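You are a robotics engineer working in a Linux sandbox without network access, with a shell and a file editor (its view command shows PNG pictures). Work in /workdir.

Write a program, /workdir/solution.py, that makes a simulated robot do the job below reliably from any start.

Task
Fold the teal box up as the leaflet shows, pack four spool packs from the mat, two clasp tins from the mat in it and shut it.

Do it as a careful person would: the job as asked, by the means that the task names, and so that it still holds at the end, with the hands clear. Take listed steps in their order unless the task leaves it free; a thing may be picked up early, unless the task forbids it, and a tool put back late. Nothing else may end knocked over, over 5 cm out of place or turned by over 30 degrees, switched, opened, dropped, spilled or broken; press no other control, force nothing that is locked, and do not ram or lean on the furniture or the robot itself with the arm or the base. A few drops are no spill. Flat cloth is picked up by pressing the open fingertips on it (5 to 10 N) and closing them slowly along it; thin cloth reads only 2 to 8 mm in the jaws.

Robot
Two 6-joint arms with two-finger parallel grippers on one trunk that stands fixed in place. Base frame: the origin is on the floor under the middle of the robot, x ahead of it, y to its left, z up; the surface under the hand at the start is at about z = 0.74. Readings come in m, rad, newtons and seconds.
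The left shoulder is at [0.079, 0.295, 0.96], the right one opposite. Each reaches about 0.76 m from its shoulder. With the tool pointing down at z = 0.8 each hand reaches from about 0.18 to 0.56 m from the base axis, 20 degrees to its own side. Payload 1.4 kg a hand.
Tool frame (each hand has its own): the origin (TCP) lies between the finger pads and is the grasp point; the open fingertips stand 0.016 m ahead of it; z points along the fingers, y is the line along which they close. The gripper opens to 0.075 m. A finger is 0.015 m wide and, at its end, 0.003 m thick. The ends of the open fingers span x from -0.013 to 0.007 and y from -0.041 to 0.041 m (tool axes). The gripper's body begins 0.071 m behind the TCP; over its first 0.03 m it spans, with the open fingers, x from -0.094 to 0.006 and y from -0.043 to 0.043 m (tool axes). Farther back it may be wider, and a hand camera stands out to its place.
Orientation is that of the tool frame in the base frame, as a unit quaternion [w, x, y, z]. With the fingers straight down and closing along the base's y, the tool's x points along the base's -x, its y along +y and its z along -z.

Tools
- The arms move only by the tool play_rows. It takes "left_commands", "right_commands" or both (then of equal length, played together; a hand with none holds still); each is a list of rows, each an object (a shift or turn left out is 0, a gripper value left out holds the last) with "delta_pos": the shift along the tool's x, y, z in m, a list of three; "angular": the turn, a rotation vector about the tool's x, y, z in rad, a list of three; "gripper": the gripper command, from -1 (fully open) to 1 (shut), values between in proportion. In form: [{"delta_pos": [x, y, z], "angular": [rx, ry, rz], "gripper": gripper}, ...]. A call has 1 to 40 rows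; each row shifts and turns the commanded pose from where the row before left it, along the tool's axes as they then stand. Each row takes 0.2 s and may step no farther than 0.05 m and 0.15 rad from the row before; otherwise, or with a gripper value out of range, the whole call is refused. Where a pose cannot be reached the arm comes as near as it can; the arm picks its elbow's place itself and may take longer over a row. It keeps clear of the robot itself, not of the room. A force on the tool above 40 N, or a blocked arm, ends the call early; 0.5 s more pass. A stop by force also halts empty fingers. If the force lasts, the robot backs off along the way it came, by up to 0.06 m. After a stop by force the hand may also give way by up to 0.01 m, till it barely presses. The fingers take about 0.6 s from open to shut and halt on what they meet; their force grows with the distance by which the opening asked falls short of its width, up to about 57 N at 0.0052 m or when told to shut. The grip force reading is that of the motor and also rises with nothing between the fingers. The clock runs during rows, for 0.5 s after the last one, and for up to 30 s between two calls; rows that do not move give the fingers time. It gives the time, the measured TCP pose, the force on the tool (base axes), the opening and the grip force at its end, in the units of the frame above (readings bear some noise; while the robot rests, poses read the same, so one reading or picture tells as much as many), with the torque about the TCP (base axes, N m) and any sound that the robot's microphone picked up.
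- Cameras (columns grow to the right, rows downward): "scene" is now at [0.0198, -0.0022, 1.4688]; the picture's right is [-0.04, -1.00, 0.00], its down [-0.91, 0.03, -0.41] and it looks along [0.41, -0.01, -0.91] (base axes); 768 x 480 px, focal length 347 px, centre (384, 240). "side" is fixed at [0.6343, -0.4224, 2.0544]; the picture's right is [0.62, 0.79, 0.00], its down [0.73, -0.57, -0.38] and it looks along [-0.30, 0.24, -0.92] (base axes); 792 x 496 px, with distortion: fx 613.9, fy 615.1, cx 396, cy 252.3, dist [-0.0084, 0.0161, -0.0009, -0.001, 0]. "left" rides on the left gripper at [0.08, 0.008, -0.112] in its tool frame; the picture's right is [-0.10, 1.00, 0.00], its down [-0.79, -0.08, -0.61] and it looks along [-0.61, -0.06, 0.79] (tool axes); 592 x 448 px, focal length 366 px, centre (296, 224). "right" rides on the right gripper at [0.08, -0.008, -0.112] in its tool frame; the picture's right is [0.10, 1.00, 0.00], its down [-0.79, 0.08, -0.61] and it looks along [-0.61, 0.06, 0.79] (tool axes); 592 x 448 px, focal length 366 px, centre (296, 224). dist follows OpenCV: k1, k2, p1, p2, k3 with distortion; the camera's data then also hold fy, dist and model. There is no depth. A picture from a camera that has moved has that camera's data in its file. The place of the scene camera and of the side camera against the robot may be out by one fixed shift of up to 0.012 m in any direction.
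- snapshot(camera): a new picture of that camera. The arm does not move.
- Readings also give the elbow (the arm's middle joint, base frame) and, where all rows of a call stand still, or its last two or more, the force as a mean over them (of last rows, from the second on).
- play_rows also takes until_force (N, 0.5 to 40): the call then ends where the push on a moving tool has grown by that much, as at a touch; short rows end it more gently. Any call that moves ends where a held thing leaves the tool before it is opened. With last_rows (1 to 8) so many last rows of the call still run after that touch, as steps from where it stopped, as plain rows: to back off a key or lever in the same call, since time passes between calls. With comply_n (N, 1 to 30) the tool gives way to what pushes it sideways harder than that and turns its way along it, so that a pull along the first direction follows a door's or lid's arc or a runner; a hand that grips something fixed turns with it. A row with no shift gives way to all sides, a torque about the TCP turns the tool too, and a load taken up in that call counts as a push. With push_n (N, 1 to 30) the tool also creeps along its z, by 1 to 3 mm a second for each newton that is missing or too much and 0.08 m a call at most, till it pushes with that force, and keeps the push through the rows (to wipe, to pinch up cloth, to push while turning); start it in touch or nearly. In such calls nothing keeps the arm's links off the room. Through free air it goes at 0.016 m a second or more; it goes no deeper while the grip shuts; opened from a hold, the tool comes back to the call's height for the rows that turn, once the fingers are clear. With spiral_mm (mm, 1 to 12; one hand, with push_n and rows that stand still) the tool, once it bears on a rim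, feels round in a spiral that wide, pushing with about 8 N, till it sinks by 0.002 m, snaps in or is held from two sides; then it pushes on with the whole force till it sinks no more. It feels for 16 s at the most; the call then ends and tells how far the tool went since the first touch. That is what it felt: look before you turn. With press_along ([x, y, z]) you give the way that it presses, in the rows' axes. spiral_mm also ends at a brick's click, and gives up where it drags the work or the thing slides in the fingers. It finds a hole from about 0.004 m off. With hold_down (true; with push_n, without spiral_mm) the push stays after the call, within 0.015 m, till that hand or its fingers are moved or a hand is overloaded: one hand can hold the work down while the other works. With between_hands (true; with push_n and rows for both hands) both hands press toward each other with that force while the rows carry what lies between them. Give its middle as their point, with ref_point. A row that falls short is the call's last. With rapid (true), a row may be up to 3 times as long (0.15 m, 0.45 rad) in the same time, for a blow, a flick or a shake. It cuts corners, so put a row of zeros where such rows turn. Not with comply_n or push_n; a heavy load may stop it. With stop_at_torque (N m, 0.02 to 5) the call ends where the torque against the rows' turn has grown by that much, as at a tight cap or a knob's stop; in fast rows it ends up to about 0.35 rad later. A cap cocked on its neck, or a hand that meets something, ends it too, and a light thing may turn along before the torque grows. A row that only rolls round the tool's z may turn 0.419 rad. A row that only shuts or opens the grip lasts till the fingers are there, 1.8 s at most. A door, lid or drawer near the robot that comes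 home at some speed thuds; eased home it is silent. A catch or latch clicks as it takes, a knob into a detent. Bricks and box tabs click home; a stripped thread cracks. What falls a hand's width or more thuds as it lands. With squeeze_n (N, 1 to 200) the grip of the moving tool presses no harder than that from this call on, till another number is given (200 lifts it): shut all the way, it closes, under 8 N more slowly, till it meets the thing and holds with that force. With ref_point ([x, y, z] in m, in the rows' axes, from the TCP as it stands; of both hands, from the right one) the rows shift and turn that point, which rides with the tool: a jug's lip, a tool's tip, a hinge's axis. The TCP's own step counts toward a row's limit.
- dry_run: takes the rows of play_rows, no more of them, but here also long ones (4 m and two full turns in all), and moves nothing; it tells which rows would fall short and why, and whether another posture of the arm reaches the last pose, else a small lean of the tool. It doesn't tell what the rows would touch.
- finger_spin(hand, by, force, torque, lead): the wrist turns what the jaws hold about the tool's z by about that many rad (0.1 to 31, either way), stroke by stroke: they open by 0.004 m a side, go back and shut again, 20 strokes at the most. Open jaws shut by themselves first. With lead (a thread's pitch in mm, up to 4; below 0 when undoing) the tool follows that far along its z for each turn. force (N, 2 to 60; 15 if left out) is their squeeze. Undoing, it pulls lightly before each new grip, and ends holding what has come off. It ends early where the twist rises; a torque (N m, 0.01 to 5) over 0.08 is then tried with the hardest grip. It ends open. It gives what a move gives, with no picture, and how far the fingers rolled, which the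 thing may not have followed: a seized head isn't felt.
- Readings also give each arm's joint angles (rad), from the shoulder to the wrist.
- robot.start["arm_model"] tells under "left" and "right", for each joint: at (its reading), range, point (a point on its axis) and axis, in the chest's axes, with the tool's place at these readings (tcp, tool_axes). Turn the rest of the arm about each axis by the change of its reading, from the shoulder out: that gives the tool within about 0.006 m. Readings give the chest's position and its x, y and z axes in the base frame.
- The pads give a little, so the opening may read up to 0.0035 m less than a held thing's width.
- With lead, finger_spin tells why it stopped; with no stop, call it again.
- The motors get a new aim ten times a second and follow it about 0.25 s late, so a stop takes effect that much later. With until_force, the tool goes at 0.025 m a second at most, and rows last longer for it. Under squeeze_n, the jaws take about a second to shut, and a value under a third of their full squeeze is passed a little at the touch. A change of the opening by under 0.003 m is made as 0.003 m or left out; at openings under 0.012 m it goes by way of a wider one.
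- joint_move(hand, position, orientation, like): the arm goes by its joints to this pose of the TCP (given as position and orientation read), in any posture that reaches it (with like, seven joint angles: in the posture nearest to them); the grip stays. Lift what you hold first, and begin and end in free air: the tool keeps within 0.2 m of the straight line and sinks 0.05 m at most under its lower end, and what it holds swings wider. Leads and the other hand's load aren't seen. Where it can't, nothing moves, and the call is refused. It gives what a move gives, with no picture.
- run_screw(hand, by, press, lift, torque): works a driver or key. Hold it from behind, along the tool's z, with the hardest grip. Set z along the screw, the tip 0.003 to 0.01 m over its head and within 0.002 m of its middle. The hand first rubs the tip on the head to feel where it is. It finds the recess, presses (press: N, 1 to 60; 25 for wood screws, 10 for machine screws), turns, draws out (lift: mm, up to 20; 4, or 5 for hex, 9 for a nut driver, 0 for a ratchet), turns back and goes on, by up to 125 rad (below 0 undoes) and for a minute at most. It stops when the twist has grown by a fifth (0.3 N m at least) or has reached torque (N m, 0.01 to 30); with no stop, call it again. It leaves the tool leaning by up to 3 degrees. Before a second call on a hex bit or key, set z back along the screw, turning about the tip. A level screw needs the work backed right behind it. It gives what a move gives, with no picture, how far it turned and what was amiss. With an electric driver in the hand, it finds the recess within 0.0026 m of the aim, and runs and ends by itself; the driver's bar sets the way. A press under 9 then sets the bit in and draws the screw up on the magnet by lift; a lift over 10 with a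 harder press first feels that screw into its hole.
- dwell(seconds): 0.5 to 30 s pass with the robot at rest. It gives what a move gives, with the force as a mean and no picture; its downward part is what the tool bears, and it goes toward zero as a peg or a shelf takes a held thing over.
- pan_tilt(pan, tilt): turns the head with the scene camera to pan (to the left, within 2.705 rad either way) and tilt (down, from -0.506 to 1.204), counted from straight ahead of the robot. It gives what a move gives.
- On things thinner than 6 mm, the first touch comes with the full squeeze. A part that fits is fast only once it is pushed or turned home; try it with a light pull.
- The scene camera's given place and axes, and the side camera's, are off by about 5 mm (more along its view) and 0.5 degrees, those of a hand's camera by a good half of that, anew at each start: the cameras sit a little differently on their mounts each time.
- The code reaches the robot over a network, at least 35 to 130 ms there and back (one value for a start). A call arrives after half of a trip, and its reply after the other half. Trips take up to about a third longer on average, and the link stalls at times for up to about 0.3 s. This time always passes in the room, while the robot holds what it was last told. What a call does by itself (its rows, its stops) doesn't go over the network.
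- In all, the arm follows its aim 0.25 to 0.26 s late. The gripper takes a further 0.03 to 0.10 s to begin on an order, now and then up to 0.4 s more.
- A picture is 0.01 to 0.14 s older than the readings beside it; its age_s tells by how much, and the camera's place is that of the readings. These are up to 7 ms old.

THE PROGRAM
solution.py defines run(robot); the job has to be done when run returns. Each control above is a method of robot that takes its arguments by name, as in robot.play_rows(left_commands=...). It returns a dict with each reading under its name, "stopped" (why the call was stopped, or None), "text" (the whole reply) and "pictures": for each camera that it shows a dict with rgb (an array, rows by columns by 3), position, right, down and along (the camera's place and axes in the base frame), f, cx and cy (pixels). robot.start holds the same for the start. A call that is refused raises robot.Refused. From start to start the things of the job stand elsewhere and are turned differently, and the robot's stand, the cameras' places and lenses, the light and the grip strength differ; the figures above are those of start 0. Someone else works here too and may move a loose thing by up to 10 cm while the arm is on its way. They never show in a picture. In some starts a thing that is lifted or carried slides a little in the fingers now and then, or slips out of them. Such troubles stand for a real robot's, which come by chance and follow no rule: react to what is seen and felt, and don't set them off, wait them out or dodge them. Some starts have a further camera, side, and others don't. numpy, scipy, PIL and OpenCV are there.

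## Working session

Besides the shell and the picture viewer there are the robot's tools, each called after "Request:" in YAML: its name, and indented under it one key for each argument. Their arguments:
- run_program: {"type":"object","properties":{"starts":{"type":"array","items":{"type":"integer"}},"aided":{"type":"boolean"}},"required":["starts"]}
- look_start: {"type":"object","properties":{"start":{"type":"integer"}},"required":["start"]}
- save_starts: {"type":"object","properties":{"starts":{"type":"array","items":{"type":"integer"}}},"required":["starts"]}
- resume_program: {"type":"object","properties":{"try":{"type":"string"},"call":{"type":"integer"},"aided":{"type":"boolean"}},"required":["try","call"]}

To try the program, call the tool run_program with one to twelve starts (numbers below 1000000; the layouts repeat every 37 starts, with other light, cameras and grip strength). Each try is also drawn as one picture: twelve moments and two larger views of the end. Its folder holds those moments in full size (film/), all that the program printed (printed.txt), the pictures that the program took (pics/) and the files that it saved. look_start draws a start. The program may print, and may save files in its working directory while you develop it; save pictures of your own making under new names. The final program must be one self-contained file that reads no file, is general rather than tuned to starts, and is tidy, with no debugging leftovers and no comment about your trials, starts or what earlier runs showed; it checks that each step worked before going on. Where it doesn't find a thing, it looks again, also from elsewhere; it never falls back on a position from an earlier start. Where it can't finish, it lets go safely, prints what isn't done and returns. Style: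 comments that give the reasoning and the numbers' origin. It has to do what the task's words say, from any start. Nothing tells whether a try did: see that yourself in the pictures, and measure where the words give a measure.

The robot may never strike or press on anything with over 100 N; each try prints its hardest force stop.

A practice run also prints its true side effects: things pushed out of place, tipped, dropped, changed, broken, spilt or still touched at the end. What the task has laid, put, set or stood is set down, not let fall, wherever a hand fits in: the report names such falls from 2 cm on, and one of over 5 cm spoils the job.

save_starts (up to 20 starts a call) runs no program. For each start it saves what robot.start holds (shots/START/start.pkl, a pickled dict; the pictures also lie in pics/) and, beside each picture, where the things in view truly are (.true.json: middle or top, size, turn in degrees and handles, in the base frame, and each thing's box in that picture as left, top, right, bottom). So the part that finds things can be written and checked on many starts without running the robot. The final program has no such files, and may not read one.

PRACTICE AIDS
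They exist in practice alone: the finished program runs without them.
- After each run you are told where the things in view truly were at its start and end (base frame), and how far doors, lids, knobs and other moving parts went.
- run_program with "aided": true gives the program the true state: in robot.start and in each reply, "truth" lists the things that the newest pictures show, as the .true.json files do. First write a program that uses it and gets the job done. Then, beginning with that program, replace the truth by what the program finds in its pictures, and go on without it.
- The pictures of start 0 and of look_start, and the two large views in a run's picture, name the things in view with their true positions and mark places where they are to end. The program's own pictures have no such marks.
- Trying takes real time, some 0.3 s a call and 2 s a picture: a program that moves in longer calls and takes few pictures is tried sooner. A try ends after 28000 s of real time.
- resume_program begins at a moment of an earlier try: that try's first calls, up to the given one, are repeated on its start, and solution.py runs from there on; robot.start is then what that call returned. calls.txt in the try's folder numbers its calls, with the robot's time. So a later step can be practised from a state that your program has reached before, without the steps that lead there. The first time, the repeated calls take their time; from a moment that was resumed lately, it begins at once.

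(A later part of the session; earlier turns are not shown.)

```bash
cd /workdir && cat src/p5* src/p6*
```

```text
# ---------------------------------------------------------------------- bench

ORDER = [(PACK, 4), (TIN, 2)]
HEAD_PANS, HEAD_TILT = (-0.15, 0.25, -0.55), 1.08  # the first one shows the table between both shoulders
# What to expect of an arm's errors (task: 2 to 6 degrees, some mm); the shoulder always hangs a little.
USUAL_ERRORS = np.r_[0, -0.02, np.zeros(13)]
ERROR_SPREAD = np.repeat([0.06, 0.02, 0.01, 0.004], [6, 3, 3, 3])
REPEAT_SPREAD = np.repeat([0.003, 0.0009], 3)  # play and friction leave this much (rad, m) of a pose to chance


def hand_in_space(aim):
    balls = hand_balls(aim.gap)
    return aim.p + balls[:, :3] @ aim.R.T, balls[:, 3]


class Bench:
    """The table and what is on it, as the pictures have shown it, and the arms' ways over it."""

    def __init__(self, robot):
        self.robot, self.rig = robot, Rig(robot)
        self.arms = self.rig.arms
        self.eye = np.zeros(3), np.eye(3)  # the head camera's shift and turn from where it is said to be
        self.box, self.items, self.packed = None, [], []
        self.loose = HINGED  # the panels whose angles may still change
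        self.misses = []  # the steps that did not work, and how they were tried
        self.edge = self.leaflet = self.mat = self.pan = None

    # Pictures

    def picture(self, camera):
        return self.robot.snapshot(camera=camera)['pictures'][camera]

    def turn_head(self, pan):
        self.rig.take(self.robot.pan_tilt(pan=pan, tilt=HEAD_TILT))

    def head_view(self):
        view = View(self.picture('scene'))
        view.place, view.axes = view.place + self.eye[0], view.axes @ self.eye[1]
        for side, arm in self.arms.items():
            view.hide_balls(*arm_balls(side, arm.true_angles(arm.q), arm.opening))
            view.hide_balls(*hand_in_space(arm.pose()))
            view.hide_balls(np.linspace(*forward(side, arm.q)[2][1:3], 7), np.full(7, 0.045))
        return self.hide_others(view)

    def hand_view(self, arm, picture, q, shrink=1):
        view = View(picture, *arm.lens_at(q), shrink)
        p, R = arm.tips_at(q)[:2]
        outline = np.array([(-0.006, 0.006), (0.012, 0.006), (0.045, -0.075), (-0.006, -0.075)])
        for s in (-1, 1):
            view.hide_polygon(p + np.c_[np.full(4, 0.012), s * (outline[:, 0] + arm.opening / 2), outline[:, 1]] @ R.T)
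        view.known[int(0.72 * len(view.known)):] = 0  # the gripper's rail
        return self.hide_others(view)

    def hide_others(self, view):
        """The leaflet's drawings are teal too, and packed items cover the card."""
        if self.leaflet is not None:
            foot, right, left = self.leaflet
            view.hide_polygon(np.array([(foot + 0.12 * up, y, TABLE + up) for y, up in (
                (right, 0.012), (left, 0.012), (left, 0.4), (right, 0.4))]))
        for item in self.packed:
            view.hide_balls(frame_of(self.box).place([(item.x, item.y, 0.018)]), [0.03])
        return view

    # The first look

    def survey(self):
        self.rig.swing({side: [PARKED[side]] for side in SIDES})
        for self.pan in HEAD_PANS:
            self.turn_head(self.pan)
            view = self.head_view()
            self.box = search_box(view, dict.fromkeys(HINGED, 0), range(-180, 180, 30))
            if self.box and view.overlap(self.box)[0] > 0.8:
                break
        else:
            raise GiveUp('the flat blank is not to be seen')
        place, axes = view.place, view.axes
        view.crop_to(frame_of(self.box).place(box_points(self.box)), 8)
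        fit_camera(view, self.box, (2, 2, 1, 1, 1), (0.009, 0.007))
        self.eye = view.place - place, axes.T @ view.axes
        self.find_furniture(view)
        self.find_items(view)
        self.find_mat(view)

    def find_furniture(self, view):
        x, y = self.box['x'], self.box['y']
        # The table's edge runs along y: it is the first step in colour that most columns share.
        xs = np.arange(x - 0.05, 0.17, -0.002)
        top = cv2.GaussianBlur(view.from_above(view.rgb, xs, y + np.arange(-0.38, 0.38, 0.002)).astype(float), (0, 0), 1)
        steps = np.median(abs(top[4:] - top[:-4]).sum(axis=2), axis=1)
        self.edge = xs[3:][np.argmax(np.r_[steps, 99] > 40)]
        # The leaflet's foot is 0.033 nearer than its lowest drawings seem to lie on the table.
        count, labels, stats, _ = cv2.connectedComponentsWithStats((view.teal > 0.5).astype(np.uint8))
        areas = stats[1:, cv2.CC_STAT_AREA]
        drawings = [view.on_level(np.argwhere(labels == k + 1)[:, ::-1])
                    for k in range(count - 1) if 40 < areas[k] < areas.max() / 4]
        lowest = sorted((d for d in drawings if d[:, 0].min() > x + 0.15), key=lambda d: d[:, 0].min())[:3]
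        if lowest:
            points = np.vstack(lowest)
            self.leaflet = points[:, 0].min() - 0.033, points[:, 1].min() - 0.06, points[:, 1].max() + 0.09

    def find_mat(self, view):
        """It lies under the items, whose rows run along it."""
        if len(self.items) > 3:
            places = np.array([item[1:3] for item in self.items])
            along = np.linalg.svd(places - places.mean(axis=0))[2][0]
            mat = Item(DARK_MAT, *places.mean(axis=0), bearing(along) + 90, 0)
            self.mat = pinpoint(view, pinpoint(view, mat, 0.04)[0], 0.012)[0]

    def find_items(self, view):
        """The items that are not yet in the box."""
        far = self.leaflet[0] + 0.06 if self.leaflet else 0.8
        xs, ys = np.arange(self.edge, far, 0.004), np.arange(min(self.box['y'], 0) - 0.1, 0.45, 0.004)
        self.items, taken = [], list(map(self.on_table, self.packed))
        for kind, count in ORDER:
            count -= sum(item.kind is kind for item in self.packed)
            self.items += find(view, kind, count, xs, ys, self.foot_at, taken + self.items) if count else []

    def on_table(self, item):
        """An item of the box's frame in the base frame."""
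        x, y, _ = frame_of(self.box).place((item.x, item.y, 0))
        return item._replace(x=x, y=y, yaw=item.yaw + self.box['yaw'])

    def in_box(self, item):
        x, y, _ = frame_of(self.box).local((item.x, item.y, TABLE))
        return item._replace(x=x, y=y, yaw=item.yaw - self.box['yaw'])

    # Room

    def from_mat(self, points):
        if self.mat is None:
            return np.ones(points.shape[:-1])
        return (abs(Frame(*self.mat[1:4]).local(points)[..., :2]) - MAT_HALF).max(axis=-1)

    def from_base(self, points):
        return (abs(frame_of(self.box).local(points)[..., :2]) - (SIDE_HINGE, FRONT_HINGE)).max(axis=-1)

    def foot_at(self, x, y):
        point = np.array([x, y, TABLE])
        return MAT if self.from_mat(point) < 0 else BOARD if self.from_base(point) < 0 else 0

    def footing(self, points):
        """How far points are from leaving the bare table."""
        return np.minimum(points[..., 0] - self.edge, self.from_mat(points))

    def room(self, points, but=None):
        """Distance from the robot's body, the leaflet and the loose items."""
        (x, y, z), room = np.moveaxis(points, -1, 0), from_body(points)
        if self.leaflet:
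            foot, right, left = self.leaflet
            room = np.minimum(room, np.maximum(foot + 0.12 * (z - TABLE) - x, np.maximum(right - y, y - left)))
        for item in self.items:
            if item is not but:
                room = np.minimum(room, from_item(item, points))
        return room

    # Moving through free air

    def travel(self, side, q, gap=None, states=(), wanted=0.02):
        """Swing an arm to a posture, by way of higher ones if the straight way is not clear."""
        arm, other = self.arms[side], self.arms[SIDES[side == 'left']]
        card = cKDTree(np.vstack([frame_of(state).place(box_points(state)) for state in (self.box, *states)]))
        others = [arm_balls(other.side, posture, other.opening) for posture in (other.q_sent, other.true_angles(other.q))]
        span = max(arm.gap, gap or 0)

        def clearance(posture):
            centres, radii = hand_in_space(arm.tips_at(posture)._replace(gap=span))
            room = np.minimum(self.room(centres), np.minimum(card.query(centres)[0], centres[:, 2] - TABLE))
            return min((room - radii).min(), body_room(side, posture, hull(span)),
                       *(apart(arm_balls(side, posture, span), balls) for balls in others))

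        def vias(posture):
            p, R = arm.tips_at(posture)[:2]
            inward = (SHOULDER[side] - p) * (1, 1, 0)
            higher = [arm.rough(p + UP * up + inward * back, R) for up, back in ((0.05, 0), (0.1, 0.1), (0.17, 0.2))]
            tucked = np.r_[posture[0], -0.25, 0.05, 1.4, 0, posture[5]]
            return [[]] + [[via] for via in higher if joint_slack(via) > 0] + [[tucked]]

        def length(route):
            return np.linalg.norm(np.diff([arm.q_wanted] + route, axis=0) * (3, 3, 3, 1, 1, 0.5), axis=1).sum()

        def least(route):
            return min(clearance(between) for a, b in zip([arm.q_wanted] + route, route)
                       for between in np.linspace(a, b, int(abs(b - a).max() / 0.07) + 3)[1:])

        wanted = min(wanted, clearance(arm.q_wanted) - 0.002, clearance(q) - 0.002)
        tried = []
        for route in sorted((a + b + [q] for a, b in product(vias(arm.q_wanted), vias(q))), key=length):
            tried.append((least(route), route))
            if tried[-1][0] >= wanted:
                break
        self.rig.swing({side: max(tried, key=lambda pair: pair[0])[1]}, gap)

    def park(self, states=()):
        """The hand that is nearer to its own side goes first."""
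        for side in sorted(SIDES, key=lambda side: abs(self.arms[side].q[0] - PARKED[side][0])):
            for _ in range(3):
                if abs(self.arms[side].q_wanted - PARKED[side]).max() > 0.01:
                    try:
                        self.travel(side, PARKED[side], states=states, wanted=0.03)
                        self.rig.sync(side)
                    except Setback:
                        self.back_off()

    def back_off(self, wider=0.055):
        """After a stroke went wrong: let go, so widely that no card which springs back hooks
        on a finger, and draw the fingers out the way they point."""
        for side, arm in self.arms.items():
            p, R = arm.pose()[:2]
            if p[2] < TABLE + 0.2:
                arm.settle()
                arm.gap = arm.opening
                for aim in (Aim(p, R, min(WIDE, arm.opening + wider)), Aim(p - R[:, 2] * 0.04 + UP * 0.01, R),
                            Aim(p - R[:, 2] * 0.05 + UP * 0.06, R)):
                    try:
                        self.rig.go({side: [aim]}, squeeze_n=200)
                    except Setback:
                        continue

    # Keeping track of the box

    def look(self, expected=None):
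        """Park and fit the box anew; expected: the angles that the last stroke was to leave."""
        before, self.box = self.box, {**self.box, **(expected or {})}
        moved = {name: before[name] for name in expected or () if name in self.loose}
        self.park([before])
        for pan in (self.pan, *HEAD_PANS):
            if pan != self.pan:
                self.turn_head(pan)
            view = self.head_view()
            state = refit_box(view, self.box, moved, self.loose)
            if view.overlap(state)[0] < 0.85:
                found = search_box(view, state, state['yaw'] + np.array([-40, -20, 0, 20, 40]))
                found = refit_box(view, found or state, {name: before[name] for name in self.loose}, self.loose)
                state = min(state, found, key=lambda fit: misfit_of(view, fit))
            if pan != self.pan:
                self.turn_head(self.pan)
            share, area = view.overlap(state)
            if share > 0.7 and area > 2000:  # even when shut, the box covers three times as many pixels
                self.box = state
                self.find_items(view)
                return view
        raise GiveUp('the box is not to be seen')

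    def fix_panels(self, angles):
        """These panels are done with; the others and the box's place are told better with them known."""
        self.box, self.loose = {**self.box, **angles}, [name for name in self.loose if name not in angles]

    def box_shift(self):
        """How far the box is from where it was, seen past the arms."""
        view = self.head_view()
        view.crop_to(frame_of(self.box).place(box_points(self.box)), 48)
        found = fit_box(view, self.box, {'x': 0.03, 'y': 0.03, 'yaw': 10}, (8, 8, 8, 4, 4, 2, 2))
        return np.hypot(found['x'] - self.box['x'], found['y'] - self.box['y'])

    # Calibration

    def sighting_postures(self, arm, count):
        """Postures, as unlike as may be, from which the hand camera sees many corners of the blank."""
        chance, n = np.random.default_rng(0), 8000
        p = np.c_[chance.uniform(0.25, 0.6, n), self.box['y'] + chance.uniform(-0.3, 0.5, n),
                  TABLE + chance.uniform(0.075, 0.15, n)]
        R = (Rotation.from_rotvec(chance.uniform(-0.75, 0.75, (n, 3)) * (1, 1, 0))
             * Rotation.from_rotvec(chance.uniform(-np.pi, np.pi, (n, 1)) * UP)).as_matrix() @ upright(-X)
        q, balls = arm.rough(p, R), hand_balls(0)
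        centres = p[:, None] + balls[:, :3] @ R.transpose(0, 2, 1)
        # As yet the hand may be 0.03 from where it is thought to be.
        free = (np.minimum(self.room(centres) - 0.035, centres[..., 2] - TABLE - 0.065) - balls[:, 3]).min(axis=1) > 0
        corners = frame_of(self.box).place(np.vstack([np.pad(panel.outline[panel.cut], ((0, 0), (0, 1)))
                                                      for panel in PANELS.values()]))
        seen = (corners - (p + R @ (LENS_PLACE[arm.side] - UP * TIP))[:, None]) @ (R @ LENS_AXES[arm.side])
        across, down = (seen[..., k] / np.maximum(seen[..., 2], 0.001) for k in (0, 1))
        in_view = ((abs(across) < 0.75) & (down > -0.56) & (down < np.minimum(0.2, 0.8 * abs(across) - 0.2))
                   & (seen[..., 2] < 0.45)).sum(axis=1) * (free & (joint_slack(q) > 0.15))
        q, weights = q[in_view >= min(14, in_view.max() * 0.7)], np.array([2, 2, 2, 1, 1, 0.7])
        chosen = [q[np.linalg.norm(q[:, 4:], axis=1).argmin()]]
        while len(chosen) < count:
            chosen.append(q[cdist(q * weights, np.array(chosen) * weights).min(axis=1).argmax()])
        for k in range(1, count):  # on to the nearest each time
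            chosen[k:] = sorted(chosen[k:], key=lambda posture: abs(posture - chosen[k - 1]).max())
        return chosen

    def calibrate(self, arm):
        """Fit the arm's errors to where its camera is found to be, over the flat blank."""
        def sight(q, picture, cells):
            view = self.hand_view(arm, picture, q, shrink=2)
            view.crop_to(frame_of(self.box).place(box_points(self.box)), 40)
            spread = np.linalg.inv(fit_camera(view, self.box, cells)) + np.diag(REPEAT_SPREAD ** 2)
< truncated lines 290-302 >
...errors = least_squares(residuals, arm.errors, x_scale=ERROR_SPREAD, max_nfev=15).x

        shots, sightings = [], []
        for q in self.sighting_postures(arm, 16):
            try:
                self.travel(arm.side, q, gap=0, wanted=0.045)
            except Setback:
                self.back_off()
                continue
            shots.append((arm.links(), self.picture(arm.side)))
            sightings.append(sight(*shots[-1], (8, 8, 8, 8, 4, 4, 2)))
            update()
        if len(shots) < 10:
            return False
        sightings = [sight(*shot, (4, 2, 2, 1, 1)) for shot in shots]
        update()
        self.park()
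        return np.median(np.linalg.norm(misses(arm.errors), axis=1)) < 8


# ------------------------------------------------------------------- planning

# A step is a stroke for one or two hands, written in the box's frame. ways lists for each hand how
# it may stand to the work, casts which arms may take the parts, leaves the state it is to leave.
Step = namedtuple('Step', 'name stroke ways casts leaves')
# cost: how much less a way is liked; flip: which way along a hinge the camera points.
Way = namedtuple('Way', 'cost flip lean spot', defaults=(1, 0, None))
Choice = namedtuple('Choice', 'score margin pose cast ways')
EITHER_HAND, EITHER_WAY_ROUND = [('right',), ('left',)], [('right', 'left'), ('left', 'right')]


class Understudy:
    """Stands in for a hand while a stroke is planned: it notes each aim and always gets there."""

    def __init__(self, way, cast, script):
        self.way, self.cast, self.script, self.aim = way, cast, script, None

    def come(self, aim):
        self.go([aim])

    def go(self, aims, partner=None, **_):
        if partner:
            self.cast[self is self.cast[0]].go([partner])
        for aim in aims:
            self.aim = aim._replace(gap=self.aim.gap) if aim.gap is None else aim
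            self.script.append([hand.aim for hand in self.cast])

    def pose(self):
        return self.aim

    def load(self):
        return 0

    def relax(self):
        pass

    def clicks(self):
        return 2


class Hand:
    """A hand at work on the box; its aims and poses are in the box's frame."""

    def __init__(self, bench, side, way, cast, wary):
        self.bench, self.arm, self.way, self.cast, self.wary = bench, bench.arms[side], way, cast, wary
        self.frame, self.aim, self.worked = frame_of(bench.box), None, False

    def come(self, aim):
        self.bench.travel(self.arm.side, self.arm.solve(self.frame.outward(aim)), aim.gap)
        self.bench.rig.sync(self.arm.side)
        first, self.aim = not any(hand.aim for hand in self.cast), aim
        if first and self.wary and self.bench.box_shift() > 0.012:
            raise Setback('the box seems to have been moved')

    def go(self, aims, partner=None, **options):
        """partner: an aim for the other hand, reached at the same time."""
        self.worked = True
        moves = {self: aims, self.cast[self is self.cast[0]]: [partner]} if partner else {self: aims}
        self.bench.rig.go({hand.arm.side: [self.frame.outward(aim) for aim in own] for hand, own in moves.items()},
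                          **options)
        for hand, own in moves.items():
            hand.aim = own[-1]

    def pose(self):
        return self.frame.inward(self.arm.pose())

    def load(self):
        """The upward force as read, with the joints' friction."""
        return self.arm.force[2]

    def relax(self):
        """End a squeeze: the next opening counts from where the jaws are."""
        self.arm.gap = self.arm.opening

    def clicks(self):
        return self.bench.rig.heard.count('click')


def rehearse(stroke, ways):
    """The stroke as a list of moments, each with the aim of every hand (None while it is parked)."""
    cast, script = [], []
    cast += [Understudy(way, cast, script) for way in ways]
    stroke(*cast)
    return script


def key_moments(script):
    def differ(a, b):
        if a is None or b is None:
            return a is not b
        return np.linalg.norm(a.p - b.p) > 0.012 or abs(a.R - b.R).max() > 0.1 or abs(a.push - b.push).max() > 4

    keys = [0]
    for k, moment in enumerate(script):
        if any(map(differ, moment, script[keys[-1]])):
            keys.append(k)
    return keys


def placed(points, poses):
    """Points of the box's frame in the base frame, for an array of box poses (x, y, yaw)."""
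    turns = Rotation.from_rotvec(np.radians(poses[:, 2:]) * UP).as_matrix()
    return np.c_[poses[:, :2], np.full(len(poses), TABLE)][:, None] + points @ turns.transpose(0, 2, 1), turns


# A margin of 1 is ample: 0.12 rad to the joints' limits, 0.015 m of room, 0.02 m to the table's edge.

def rate_hand(bench, arm, aims, poses):
    """For each pose of the box: the hand's margin, and a cost if its springs are too soft for a push."""
    aims = list({id(aim): aim for aim in aims if aim}.values())
    p, turns = placed(np.array([aim.p for aim in aims]), poses)
    q = arm.rough(p, turns[:, None] @ np.array([aim.R for aim in aims]))
    margins, costs = joint_slack(q).min(axis=1) / 0.12, np.zeros(len(poses))
    within = margins > 0
    if within.any():
        hulls = np.array([hull(aim.gap) for aim in aims])
        balls = placed(np.vstack([aim.p + own[:, :3] @ aim.R.T for aim, own in zip(aims, hulls)]), poses[within])[0]
        room = (bench.room(balls) - hulls[..., 3].ravel()).min(axis=1)
        margins[within] = np.minimum(margins[within], room / 0.015)
        # A hand that touches down or presses needs the table under it, for a hard push under each fingertip.
        feet = [tip for aim in aims for s in ((-0.5, 0.5) if aim.push[2] < -6 else (0,))
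                for tip in [aim.p + aim.R[:, 1] * aim.gap * s] if tip[2] < 0.005 or aim.push[2] < -2.5]
        if feet:
            footing = bench.footing(placed(np.array(feet), poses[within])[0]).min(axis=1)
            margins[within] = np.minimum(margins[within], footing / 0.02)
    within, hard = margins > 0, [k for k, aim in enumerate(aims) if np.linalg.norm(aim.push[:3]) > 2]
    if within.any():
        q = q[within]
        if hard:
            pushes = np.array([aims[k].push for k in hard]).reshape(-1, 3) @ turns[within].transpose(0, 2, 1)
            windup, share = strain(arm.side, q[:, hard] + arm.errors[:6], pushes.reshape(-1, len(hard), 6))
            costs[within] = np.clip(1.5 * (share.max(axis=1) - 0.9), 0, 0.8)
            q[:, hard] += windup
        margins[within] = np.minimum(margins[within], body_room(arm.side, q, hulls).min(axis=1) / 0.01)
    return margins, costs


def box_margins(bench, poses):
    """The box has to lie on the table, clear of the robot, the mat, the items and the leaflet."""
    points = box_points(bench.box)
    corners = cv2.convexHull(points[:, :2].astype(np.float32))[:, 0]
    rim = surface_grid(corners, 0.03)
    rim = placed(rim[[cv2.pointPolygonTest(corners, p[:2].tolist(), True) < 0.002 for p in rim]], poses)[0]
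    weight = placed(points.mean(axis=0)[None], poses)[0][:, 0]
    # Its walls are too high to pass under the robot's platform, whose place in the pictures may be 0.012 out.
    room = np.min([bench.room(rim), bench.from_mat(rim), rim[..., 0] - BODY_FRONT - 0.008], axis=0)
    return np.minimum(room.min(axis=1) / 0.015, (weight[:, 0] - bench.edge - 0.035) / 0.02)


def arms_margin(one, other):
    """Of two arms' balls at the same moments; the robot keeps their commanded poses apart."""
    return min([apart(a, b) for own, others in zip(one, other) if own and others for a, b in zip(own, others)],
               default=1) / 0.02


def worth(margin):
    return np.minimum(margin, 1) + 0.15 * np.clip(margin - 1, 0, 1)


def pose_of(state):
    return np.array([state['x'], state['y'], state['yaw']])


def remoteness(poses, pose):
    """A degree of turn counts like 0.003 m."""
    return np.linalg.norm((poses - pose) * (1, 1, 0.003), axis=-1)


class Prospects:
    """How well a step can be done with the box at each of some poses; limits: the box's own margins."""

    def __init__(self, bench, step, poses, limits=9):
        self.bench, self.step, self.poses = bench, step, poses
        usual = [ways[0] for ways in step.ways]
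        keys = key_moments(rehearse(step.stroke, usual))
        self.parts = [[[script[k][role] for k in keys] for way in ways
                       for script in [rehearse(step.stroke, usual[:role] + [way] + usual[role + 1:])]]
                      for role, ways in enumerate(step.ways)]
        # ratings[cast][role][way] holds margins and costs; bounds leave out that the arms may be in each other's way.
        self.ratings, self.bounds = [[] for _ in step.casts], np.full((len(step.casts), len(poses)), np.inf)
        for cast, ratings, bound in zip(step.casts, self.ratings, self.bounds):
            for side, ways, part in zip(cast, step.ways, self.parts):
                rating, useful = np.zeros((len(ways), 2, len(poses))), bound > -1
                for way, aims, own in zip(ways, part, rating) if useful.any() else ():
                    own[:, useful] = rate_hand(bench, bench.arms[side], aims, poses[useful])
                    own[0] = np.minimum(own[0], limits)
                    own[1] += way.cost + self.grudge(side, way) * (not ratings)
                ratings.append(rating)
                merits = np.where(rating[:, 0] > 0, worth(rating[:, 0]) - rating[:, 1], -np.inf)
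                bound[:] = np.minimum(bound, merits.max(axis=0))

    def grudge(self, side, way):
        """Where the step has failed, it is better done another way, and in the end somewhere else."""
        return sum((remoteness(self.poses, miss.pose) < 0.05)
                   * (0.3 if (miss.cast[0], miss.ways[0].flip) == (side, way.flip) else 0.1)
                   for name, miss in self.bench.misses if name == self.step.name)

    def bodies(self, side, aims, pose):
        """The arm's balls at each moment, as commanded and as it truly stands."""
        arm, frame, found = self.bench.arms[side], Frame(*pose), {None: None}
        for aim in aims:
            if aim and id(aim) not in found:
                p, R, gap, push = frame.outward(aim)
                q = arm.rough(p, R)
                found[id(aim)] = [arm_balls(side, q + off, gap) for off in (strain(side, q, push)[0], arm.errors[:6])]
        return [found[aim and id(aim)] for aim in aims]

    def best(self, costs=0):
        """The best pose with cast and ways; costs go with the poses."""
        step, bounds = self.step, self.bounds - costs
        best = Choice(-np.inf, -9, None, None, None)
        for flat in np.argsort(-bounds.ravel())[:60]:
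            c, n = divmod(flat, len(self.poses))
            if bounds[c, n] <= best.score + 0.02:
                break
            cast, pose = step.casts[c], self.poses[n]
            ranked = [sorted(((margin, cost, w) for w, (margin, cost) in enumerate(rating[..., n]) if margin > 0),
                             key=lambda pick: pick[1] - worth(pick[0]))[:count]
                      for rating, count in zip(self.ratings[c], (3, 24))]
            bodies = [{w: self.bodies(side, part[w], pose) for *_, w in own}
                      for side, part, own in zip(cast, self.parts, ranked) if len(cast) > 1]
            for margins, own_costs, chosen in (zip(*picks) for picks in product(*ranked)):
                margin, cost = min(margins), sum(own_costs) + self.bounds[c, n] - bounds[c, n]
                if bodies and worth(margin) - cost > best.score:
                    margin = min(margin, arms_margin(*(own[w] for own, w in zip(bodies, chosen))))
                if margin > 0 and worth(margin) - cost > best.score:
                    best = Choice(worth(margin) - cost, margin, pose, cast, [own[w] for own, w in zip(step.ways, chosen)])
        return best


def destinations(bench):
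    """Poses that the box may be slid to, their margins, whether one slide takes it there,
    and which grips on the box can be held at which of them."""
    here = pose_of(bench.box)
    mover = slide(bench.box, here)
    yaws = np.arange(-64, 65, 8) if mover.name == 'carry' else here[2:]
    poses = np.vstack([here, *product(np.arange(bench.edge + 0.05, 0.6, 0.015), np.arange(-0.44, 0.03, 0.025), yaws)])
    room = box_margins(bench, poses)
    kept = np.r_[True, room[1:] > 0.3]
    poses, room = poses[kept], room[kept]
    # The way there has to be clear, and one grip has to reach both its ends.
    passing = np.min([box_margins(bench, here + (poses - here) * k) for k in (0.3, 0.6)], axis=0)
    grips = np.array([rate_hand(bench, bench.arms[side], [aim for aim, in rehearse(mover.stroke, [way])], poses)[0]
                      for side in SIDES for way in mover.ways[0]])
    direct = (grips[grips[:, 0] > 0.1] > 0.25).any(axis=0) & (passing > min(room[0], 0.2) - 0.1)
    return poses[1:], room[1:], direct[1:], grips[:, 1:] > 0.4


def regrips(grips, reached):
    """How many more slides, each with one grip, it takes from the poses reached to each pose."""
    counts = np.where(reached, 0, 9)
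    for count in (1, 2):
        reached = grips[grips[:, reached].any(axis=1)].any(axis=0)
        counts = np.minimum(counts, np.where(reached, count, 9))
    return counts


def plan(bench, steps, slides):
    """Gives the step to do now and how: one of these, or one that slides the box toward a better place for one.

    slides: how many have just been made in a row; with each, staying is liked better.
    """
    here = pose_of(bench.box)
    staying = sorted(((step, Prospects(bench, step, here[None]).best()) for step in steps),
                     key=lambda pair: -pair[1].score)
    best = staying[0][1]
    if best.score > 0.55 - 0.15 * slides or slides > 7:
        return staying[0]
    poses, room, direct, grips = destinations(bench)
    for step, _ in staying if direct.any() else ():
        prospects = Prospects(bench, step, poses, room + 0.3)
        costs = 0.25 + 0.6 * remoteness(poses, here) + 0.2 * regrips(grips, direct) + abs(poses[:, 2]) / 800
        # A place that serves other steps as well saves a slide.
        good = np.argsort(costs - prospects.bounds.max(axis=0))[:200]
        for other in steps:
            if other is not step:
                costs[good] -= 0.1 * np.clip(Prospects(bench, other, poses[good]).bounds.max(axis=0) / 0.7, 0, 1)
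        best = max(best, prospects.best(costs + 0.05 * slides), key=lambda choice: choice.score)
        if best.score > 0.45:
            break
    if best is not staying[0][1]:
        rest = remoteness(poses, best.pose)
        detours = remoteness(poses, here) + 2 * rest + regrips(grips, rest == 0)
        for pose in poses[direct][np.argsort(detours[direct])[:12]]:
            mover = slide(bench.box, pose)
            choice = Prospects(bench, mover, here[None]).best()
            if choice.cast:
                return mover, choice
    return staying[0]
```

```bash
cd /workdir && sed -n 1,330p src/p7*
```

```text
# -------------------------------------------------------------------- strokes

PAD = 0.003  # the fingertips stand this much farther apart than the opening reads
OPEN = WIDE + PAD
AXLE = np.array([0, BOARD / 2])
SINK = -0.004  # aiming this far into what is touched covers the error of the hand's height
GENTLY = 0.004  # m a row at touch-down; faster, the knock reads near the 40 N stop
# A crease yields at about 0.2 N m, a fresh one at half as much again. Held for 5 s, it then
# rests at 0.59 of the angle it was bent to: a right angle takes 152 degrees.
HOLD = 25  # rows


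class Crease:
    """A hinge line on the table and how a hand stands to it, with its jaws closing across the line.

    Points and forces in the plane across it are (outward, up). A tilt lifts the outer finger.
    """

    def __init__(self, place, outward, length, way):
        self.origin, self.outward, self.length = np.r_[place, 0], np.r_[outward, 0], length
        self.axis, self.flip = cross(self.outward, UP), way.flip
        self.R = upright(self.axis * way.flip, way.lean)

    def space(self, vector):
        return self.outward * vector[0] + UP * vector[1]

    def jaws(self, inner, outer, on_inner=(0, 0), on_outer=(0, 0), shut=None):
        """Both fingertips and the force that each is to give; shut: a span to ask for instead of theirs."""
        across, a, b = np.subtract(outer, inner), self.space(on_inner), self.space(on_outer)
        gap = max(0, (np.hypot(*across) if shut is None else shut) - PAD)
        return Aim(self.origin + self.space(inner + across / 2), turn(self.axis, bearing(across)) @ self.R, gap,
                   wrench(a + b, cross(self.space(across / 2), b - a)))

    def finger(self, outer, tilt, force=(0, 0), span=PAD):
        """Only the outer fingertip works."""
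        return self.jaws(outer - span * ray(tilt), outer, on_outer=force)

    def pinch(self, depth, tilt, span, height=SINK, press=0, pull=0, share=1, shut=None):
        """The inner fingertip presses on the card, depth inside the hinge."""
        inner, force = np.array([-depth, BOARD + height + 0.002 * max(0, ray(tilt)[1])]), np.array([-pull, -press])
        return self.jaws(inner, inner + span * ray(tilt), force * (1 + share) / 2, force * (1 - share) / 2, shut)

    def astride(self, tilt, radius, span=PAD, press=0):
        """The panel lies between the fingers and along them, their tips at a radius from the hinge."""
        along, half = ray(90 + tilt), ray(tilt) * span / 2
        middle, force = AXLE + radius * along, -press * (along + (0, 1)) / 4
        return self.jaws(middle - half, middle + half, force, force)

    def tips(self, hand):
        """Where the inner and the outer fingertip are."""
        p, R, gap, _ = hand.pose()
        half = -self.flip * R[:, 1] * (gap + PAD) / 2
        return [np.array([(tip - self.origin) @ self.outward, tip[2]]) for tip in (p - half, p + half)]

    def measure(self, hand):
        """Depth, tilt and span, as pinch takes them."""
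        inner, outer = self.tips(hand)
        return -inner[0], bearing(outer - inner), np.hypot(*(outer - inner))


def land(hand, crease, depth, span, press, over=0):
    """Set the inner fingertip on the card and the outer one on the table; gives depth, tilt and the press to keep."""
    tilt = -np.degrees(BOARD / span)
    hand.come(crease.pinch(depth, tilt, span, 0.035 + over))
    hand.go([crease.pinch(depth, tilt, span, 0.008)], speed=0.01)
    depth -= crease.measure(hand)[0] - depth  # friction leaves the tips some mm off; now that can be read
    hand.go([crease.pinch(depth, tilt, span), crease.pinch(depth, tilt, span, press=press, share=0.3)], speed=GENTLY)
    # Jaws that shut along the table add some 13 N to the reading, which has to stay under the 40 N stop.
    return crease.measure(hand)[0], tilt, press - max(0, hand.load() - 22)


def let_go(hand, crease, press):
    depth, tilt, span = crease.measure(hand)
    depth = max(depth, 0)
    hand.relax()
    hand.go([crease.pinch(depth, tilt * 0.8, min(OPEN, span + 0.025), press=press / 3),
             crease.pinch(depth + 0.004, tilt / 2, OPEN, 0.004), crease.pinch(depth + 0.008, 0, OPEN, 0.012),
             crease.pinch(depth + 0.008, 0, OPEN, 0.06)], closing=0.012, turning=0.14, squeeze_n=200)


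def prise(hand, crease, span, press, squeeze, pull, shut_by, top):
    """Lift a flat panel by friction on its cut edge, while the inner fingertip keeps the card down."""
    depth, tilt, eased = land(hand, crease, span - crease.length - 0.0065, span, press)
    shut = depth + crease.length - shut_by
    hand.go([crease.pinch(depth, tilt, span, press=eased, pull=pull, share=0.3, shut=shut)] * 3,
            closing=0.005, squeeze_n=squeeze)
    depth, _, span = crease.measure(hand)
    hand.go([crease.pinch(depth, t, span, press=np.interp(t, (0, 6), (eased, press)), pull=pull, shut=shut)
             for t in np.arange(tilt + 1, top, 1.3)], closing=1, squeeze_n=squeeze)


def crack(hand, crease):
    """Take a fresh crease over its peak; the long pinch bears more before the edge slips."""
    prise(hand, crease, min(OPEN, crease.length + 0.03), press=19, squeeze=14, pull=4, shut_by=0.012, top=15)
    let_go(hand, crease, 19)


def lift(hand, crease, angle, top=42):
    """With the inner fingertip in the crease itself, the panel turns with the hand like a gripped bar."""
    rise = crease.length * ray(max(angle, 5))
    # The squeeze is only as hard as the inner fingertip's friction bears, till the panel rises against it.
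    press, squeeze = (19, 14) if angle < 4 else (15, 12)
    depth, tilt, eased = land(hand, crease, 0.01, crease.length + 0.017, press, rise[1])
    grip = {'pull': 3.5, 'shut': rise[0] - 0.005}
    hand.go([crease.pinch(depth, tilt, crease.length + 0.017, press=eased, share=0.6, **grip)] * 3,
            closing=0.0045, squeeze_n=squeeze)
    depth, _, span = crease.measure(hand)
    aims = [crease.pinch(depth, t, span, press=np.interp(t, (0, 6, 12, 36), (eased, press, press, 11)), **grip)
            for t in np.linspace(tilt, top, 20)[1:]]
    hand.go(aims + aims[-1:] * 8, closing=1, squeeze_n=squeeze)
    let_go(hand, crease, 11)


def overbend(hand, crease, radius, top):
    """Holding the upright panel by its faces, lay it over inward and come back."""
    aims = [crease.astride(t, radius, press=5) for t in np.linspace(0, top, 14)]
    hand.go(aims + aims[-1:] * HOLD, turning=0.11)
    hand.go([crease.astride(top / 2, radius, press=2), crease.astride(0, radius + 0.002),
             crease.astride(0, radius + 0.004, 0.043), crease.astride(0, crease.length + 0.025, 0.043)],
            speed=0.02, turning=0.12, closing=0.012)


def erect(hand, crease, angle, top):
    """Shut the jaws round a slanting panel while rising: its edge rides up the outer finger."""
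    out, up = crease.length * ray(angle)
    overlap, span = min(0.026, up - 0.001), out + 0.02
    height = up - 0.001 - overlap
    hand.come(crease.pinch(0.008, -2, span, 0.03 + up))
    hand.go([crease.pinch(0.008, -2, span, height + 0.008)], speed=0.01)
    depth = 0.016 - crease.measure(hand)[0]
    hand.go([crease.pinch(depth, -2, span, height - 0.001, press=0 if height > 0 else 3)], speed=0.003)
    aims = []
    for now in np.r_[np.arange(span - 0.004, 0.004, -0.0035), PAD]:
        edge = crease.length * ray(max(angle, bearing((now - PAD, overlap))))
        outer = min(edge[0] + BOARD / 2, (out + now) / 2 + 0.002)
        aims.append(crease.pinch(now - outer, -2, now, edge[1] - overlap - 0.007, press=4, share=0))
    hand.go(aims, closing=1, squeeze_n=200)
    overbend(hand, crease, crease.length - overlap - 0.003, top)


def take_upright(hand, crease, radius, squeeze=200):
    hand.come(crease.astride(0, crease.length + 0.025, 0.048))
    hand.go([crease.astride(0, radius, 0.048), crease.astride(0, radius)], closing=0.012, squeeze_n=squeeze)


def outer_panel(name, state, tries):
    """The next step for a side wall, a wing or the flap."""
    angle, panel = state[name], PANELS[name]
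    # slack: how far from its middle the panel still has its full length
    length, slack = {'wall': (WALL, 0), 'wing': (WING, 0.02), 'flap': (FLAP, 0.03)}[name.split()[-1]]
    # The flap only has to lead into the box; it gets its last bend as the lid shuts.
    full = 22 if name == 'flap' else 63 if angle > 60 else 61
    own = [name] + [other for other in HINGED if PANELS[other].parent == name]
    others = box_points(state, [other for other in PANELS if other not in own])
    standing = cKDTree(others[others[:, 2] > 0.012])

    def stroke(hand):
        top, along = hand.way.spot
        crease = Crease((panel.hinge + along * cross(panel.outward, UP))[:2], panel.outward[:2], length, hand.way)
        if angle < 4 and tries % 2:
            crack(hand, crease)
        elif angle < 17:  # any flatter, and the jaws of erect jam on the edge
            lift(hand, crease, angle)
        elif angle < 58:
            erect(hand, crease, angle, top)
        else:
            take_upright(hand, crease, length / 2)
            overbend(hand, crease, length / 2, top)

    def hindered(way):
        """A way costs more if it brings the hand within 0.01 of the panels that stand already."""
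        hands = (hand_in_space(aim) for aim, in rehearse(stroke, [way])[::3])
        room = min((standing.query(centres)[0] - radii).min() for centres, radii in hands)
        return way._replace(cost=way.cost + abs(way.spot[1]) + np.clip(30 * (0.01 - room), 0, 0.6))

    # Where no hand reaches the full bend, a part of it at least gives a wall to carry the box by.
    tops = [(0, full), (0.5, 25)] if 17 <= angle < 58 and name.endswith('wall') else [(0, full)]
    leans = {0: 0, 15: 0.07, 30: 0.15, **({-12: 0.06} if angle < 17 else {43: 0.7})}  # and their costs
    ways = [min(hindered(Way(cost + leans[lean], flip, lean, (top, along))) for along in {-slack, 0, slack})
            for cost, top in tops for flip in (1, -1) for lean in leans]
    leaves = {name: angle + 16 if angle < 17 else 0.59 * (90 + full)}
    if angle >= 17:  # a side wall's ears meet the flat panels beside them and are bent back a little
        leaves.update(dict.fromkeys(own[1:], -8))
    return Step(name, stroke, [ways], EITHER_HAND, leaves)


def pin_ways(spots, state):
    """Shut fingers that press on one of these spots, from any side that the box leaves free."""
    card, ways = cKDTree(box_points(state)), []
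    for spot, heading, lean in product(spots, range(0, 360, 60), (12, 30)):
        aim = Aim(np.array(spot), upright(np.r_[ray(heading), 0], lean), 0)
        centres, radii = hand_in_space(aim)
        if (card.query(centres)[0] - radii)[centres[:, 2] > spot[2] + 0.015].min() > 0.006:
            ways.append(Way(lean / 600, spot=aim))
    return ways


def pin(hand, aim, press):
    hand.come(raised(aim, 0.08))
    hand.go([raised(aim, 0.008)], speed=0.012)
    hand.go([raised(aim, SINK), raised(aim, SINK)._replace(push=wrench(-UP * press))], speed=GENTLY)


def unpin(hand):
    aim = hand.aim._replace(push=NO_PUSH)
    hand.go([aim, raised(aim, 0.08)], speed=0.02)


def fold_ear(name, state, tries):
    """Grip the ear by its faces and roll the wrist, while the other hand keeps the blank from turning."""
    end, which, _ = name.split()
    s, t = ENDS[end], 1 if which == 'front' else -1
    corner, wall, angle = np.array([s * SIDE_HINGE, t * EAR_HINGE, BOARD / 2]), state[end + ' wall'], state[name]
    top = 153 + (4 * tries if angle > 60 else 0)

    def stroke(hand, helper):
        flip, lean = hand.way.flip, hand.way.lean

        def on_ear(wall, angle, gap=0, height=0, torque=0):
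            tilt = turn(Y * -s, wall)
            up, inward = tilt @ X * s, tilt @ UP
            along = Y * t * ray(angle)[0] + inward * ray(angle)[1]
            # The fingers widen toward the tool's -x; that side has to stay clear of the wall.
            p = corner + up * (0.029 + height) + along * (0.05 if flip > 0 else 0.043)
            R = np.array([along * flip, cross(-up, along * flip), -up]).T @ turn(Y, -lean)
            return Aim(p, R, gap, wrench((0, 0, 0), cross(Y * t, inward) * torque))

        hand.come(on_ear(wall, angle, 0.04, 0.045))
        pin(helper, helper.way.spot, 11)
        hand.go([on_ear(wall, angle, 0.04)] + [on_ear(wall, angle)] * 2, closing=0.012, squeeze_n=200)
        aims = [on_ear(87, a, torque=0.25) for a in np.arange(top, angle, -6)[::-1]]
        hand.go(aims + aims[-1:] * HOLD, turning=0.12)
        hand.go([on_ear(87, a) for a in np.linspace(top, 90, 8)] + [on_ear(87, 90, 0.025), on_ear(87, 90, 0.025, 0.045)],
                turning=0.14, closing=0.012)
        unpin(helper)

    grips = [Way(0.02 * (flip < 0) + lean / 400, flip, lean) for flip in (1, -1) for lean in (0, 10, 20)]
    spots = [(x, y, BOARD) for x in (-0.055, 0.055) for y in (0.175, 0.12, -0.19, -0.27)
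             if np.hypot(x - corner[0], y - corner[1]) > 0.095]
    return Step(name, stroke, [grips, pin_ways(spots, state)], EITHER_WAY_ROUND, {name: 0.59 * top})


# The front is a chain of three panels. Its strokes are made from outside by a hand that leans
# far out (LOW), so that its finger gets under the card and the edge slides along it.
LOW = -50
FRONT = TOP_HINGE - FRONT_HINGE
FRONT_WAYS = [Way(0, -1, 20), Way(0.1, -1, 8), Way(0.1, -1, 30)]
RIGHT_AND_LEFT, LEFT_AND_RIGHT = [('right', 'left')], [('left', 'right')]


def crease_wall_top(state):
    """Of two fresh creases only the first to yield is bent, and that has to be the wall top's. One hand
    prises up the edge; the other gets under it and bends it up while the first pins the front wall."""
    length = INNER_END - TOP_HINGE

    def stroke(hand, helper):
        own = Crease((-0.028, TOP_HINGE), (0, 1), length, hand.way)
        beside = Crease((0.052, TOP_HINGE), (0, 1), length, helper.way)

        def free(tip):
            return beside.finger(np.array(tip), LOW, span=0.04)

        def under(angle, share):
            tip = AXLE + length * ray(angle) + BOARD / 2 * ray(angle - 90) - 0.013 * ray(max(angle, 90 + LOW))
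            return beside.finger(tip, LOW, share * 4.7 * ray(angle + 90), 0.04)

        helper.come(free((0.11, 0.07)))
        prise(hand, own, OPEN, press=17, squeeze=12, pull=3, shut_by=0.01, top=17)
        helper.go([free((0.078, 0.02))])
        helper.go([free((0.066, 0.007)), free((0.052, 0.007)), under(19, 0)], speed=0.007)
        # The inner fingertip may have crept over the crease, so the pin is set anew, well behind it.
        depth, _, span = own.measure(hand)
        hand.relax()
        hand.go([own.pinch(depth + 0.002, 17, min(OPEN, span + 0.012), press=8), own.pinch(depth + 0.004, 17, OPEN, 0.01),
                 own.pinch(depth + 0.004, 10, OPEN, 0.04)], speed=0.008, squeeze_n=200)
        hand.go([own.pinch(0.021, 12, PAD, 0.04), own.pinch(0.021, 12, PAD, 0.02)], closing=0.015)
        hand.go([own.pinch(0.021, 12, PAD, 0.004, press=3), own.pinch(0.021, 12, PAD, press=17)], speed=GENTLY)
        helper.go([under(*stage) for stage in np.linspace((20, 0.6), (56, 1.1), 12)] + [under(56, 1.1)] * 15)
        helper.go([under(45, 0.5), under(25, 0), free((0.075, 0.012)), free((0.11, 0.09))])
        unpin(hand)

    return Step('wall top', stroke, [FRONT_WAYS, [Way(0, -1, 0), Way(0.1, -1, 15)]], RIGHT_AND_LEFT,
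                {'front wall': state['front wall'], 'wall top': 28, 'inner wall': 0})


BRACE_WAYS = [Way(0, -1, 24), Way(0.05, -1, 33), Way(0.1, -1, 12)]


def brace(hand):
    """One fingertip pins the base, the other keeps the near wall from being pushed open."""
    crease = Crease((-SIDE_HINGE, -0.035), (-1, 0), WALL, hand.way)
    hand.come(crease.pinch(0.051, 0, OPEN, 0.085))
    hand.go([crease.pinch(0.051, 0, OPEN, 0.008)], speed=0.012)
    hand.go([crease.pinch(0.051, 3, OPEN), crease.pinch(0.051, 3, OPEN, press=16)], speed=GENTLY)
    depth = crease.measure(hand)[0]
    hand.go([crease.pinch(depth, 3, depth + PAD, press=16)])
    return crease


def unbrace(hand, crease):
    depth = crease.measure(hand)[0]
    clear = crease.pinch(depth, 0, OPEN, 0.004)
    back = -clear.R[:, 2] * (1, 1, 0)
    hand.go([crease.pinch(depth, 0, OPEN, -0.002), clear, clear._replace(p=clear.p + UP * 0.07 + back * 0.03),
             clear._replace(p=clear.p + UP * 0.09 + back * 0.12)], closing=0.012)


def fold_front_over(state):
    """One finger sweeps the whole front up against the ears, and the wall top on over them."""
    start, length = max(0, state['front wall']), INNER_END - TOP_HINGE
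    bent = state['wall top'] + state['inner wall']

    def tip(wall, top):
        # Till the front stands, an error of the force shows as one of the overlap; so that is ample at first.
        overlap = np.interp(wall + top, (130, 180), (0.021, 0.015))
        return (AXLE + FRONT * ray(wall) + length * ray(wall + top) + 0.004 * ray(wall + top - 90)
                - overlap * ray(max(wall + top, 90 + LOW)))

    def stroke(hand, helper):
        crease = Crease((0.014, FRONT_HINGE), (0, 1), FRONT, hand.way)  # off the middle, clear of the helper

        def pushing(point, force=(0, 0)):
            return crease.finger(point, LOW, force, 0.055)  # the other finger has to stay clear of the card's edge

        braced = brace(helper)
        first = np.array([tip(start, bent)[0], max(0.011, tip(start, bent)[1] - 0.008)])
        hand.come(pushing(first + (0.07, 0.08)))
        hand.go([pushing(first + shift) for shift in ((0.05, 0.02), (0.035, 0), (0, 0))], speed=0.012)
```

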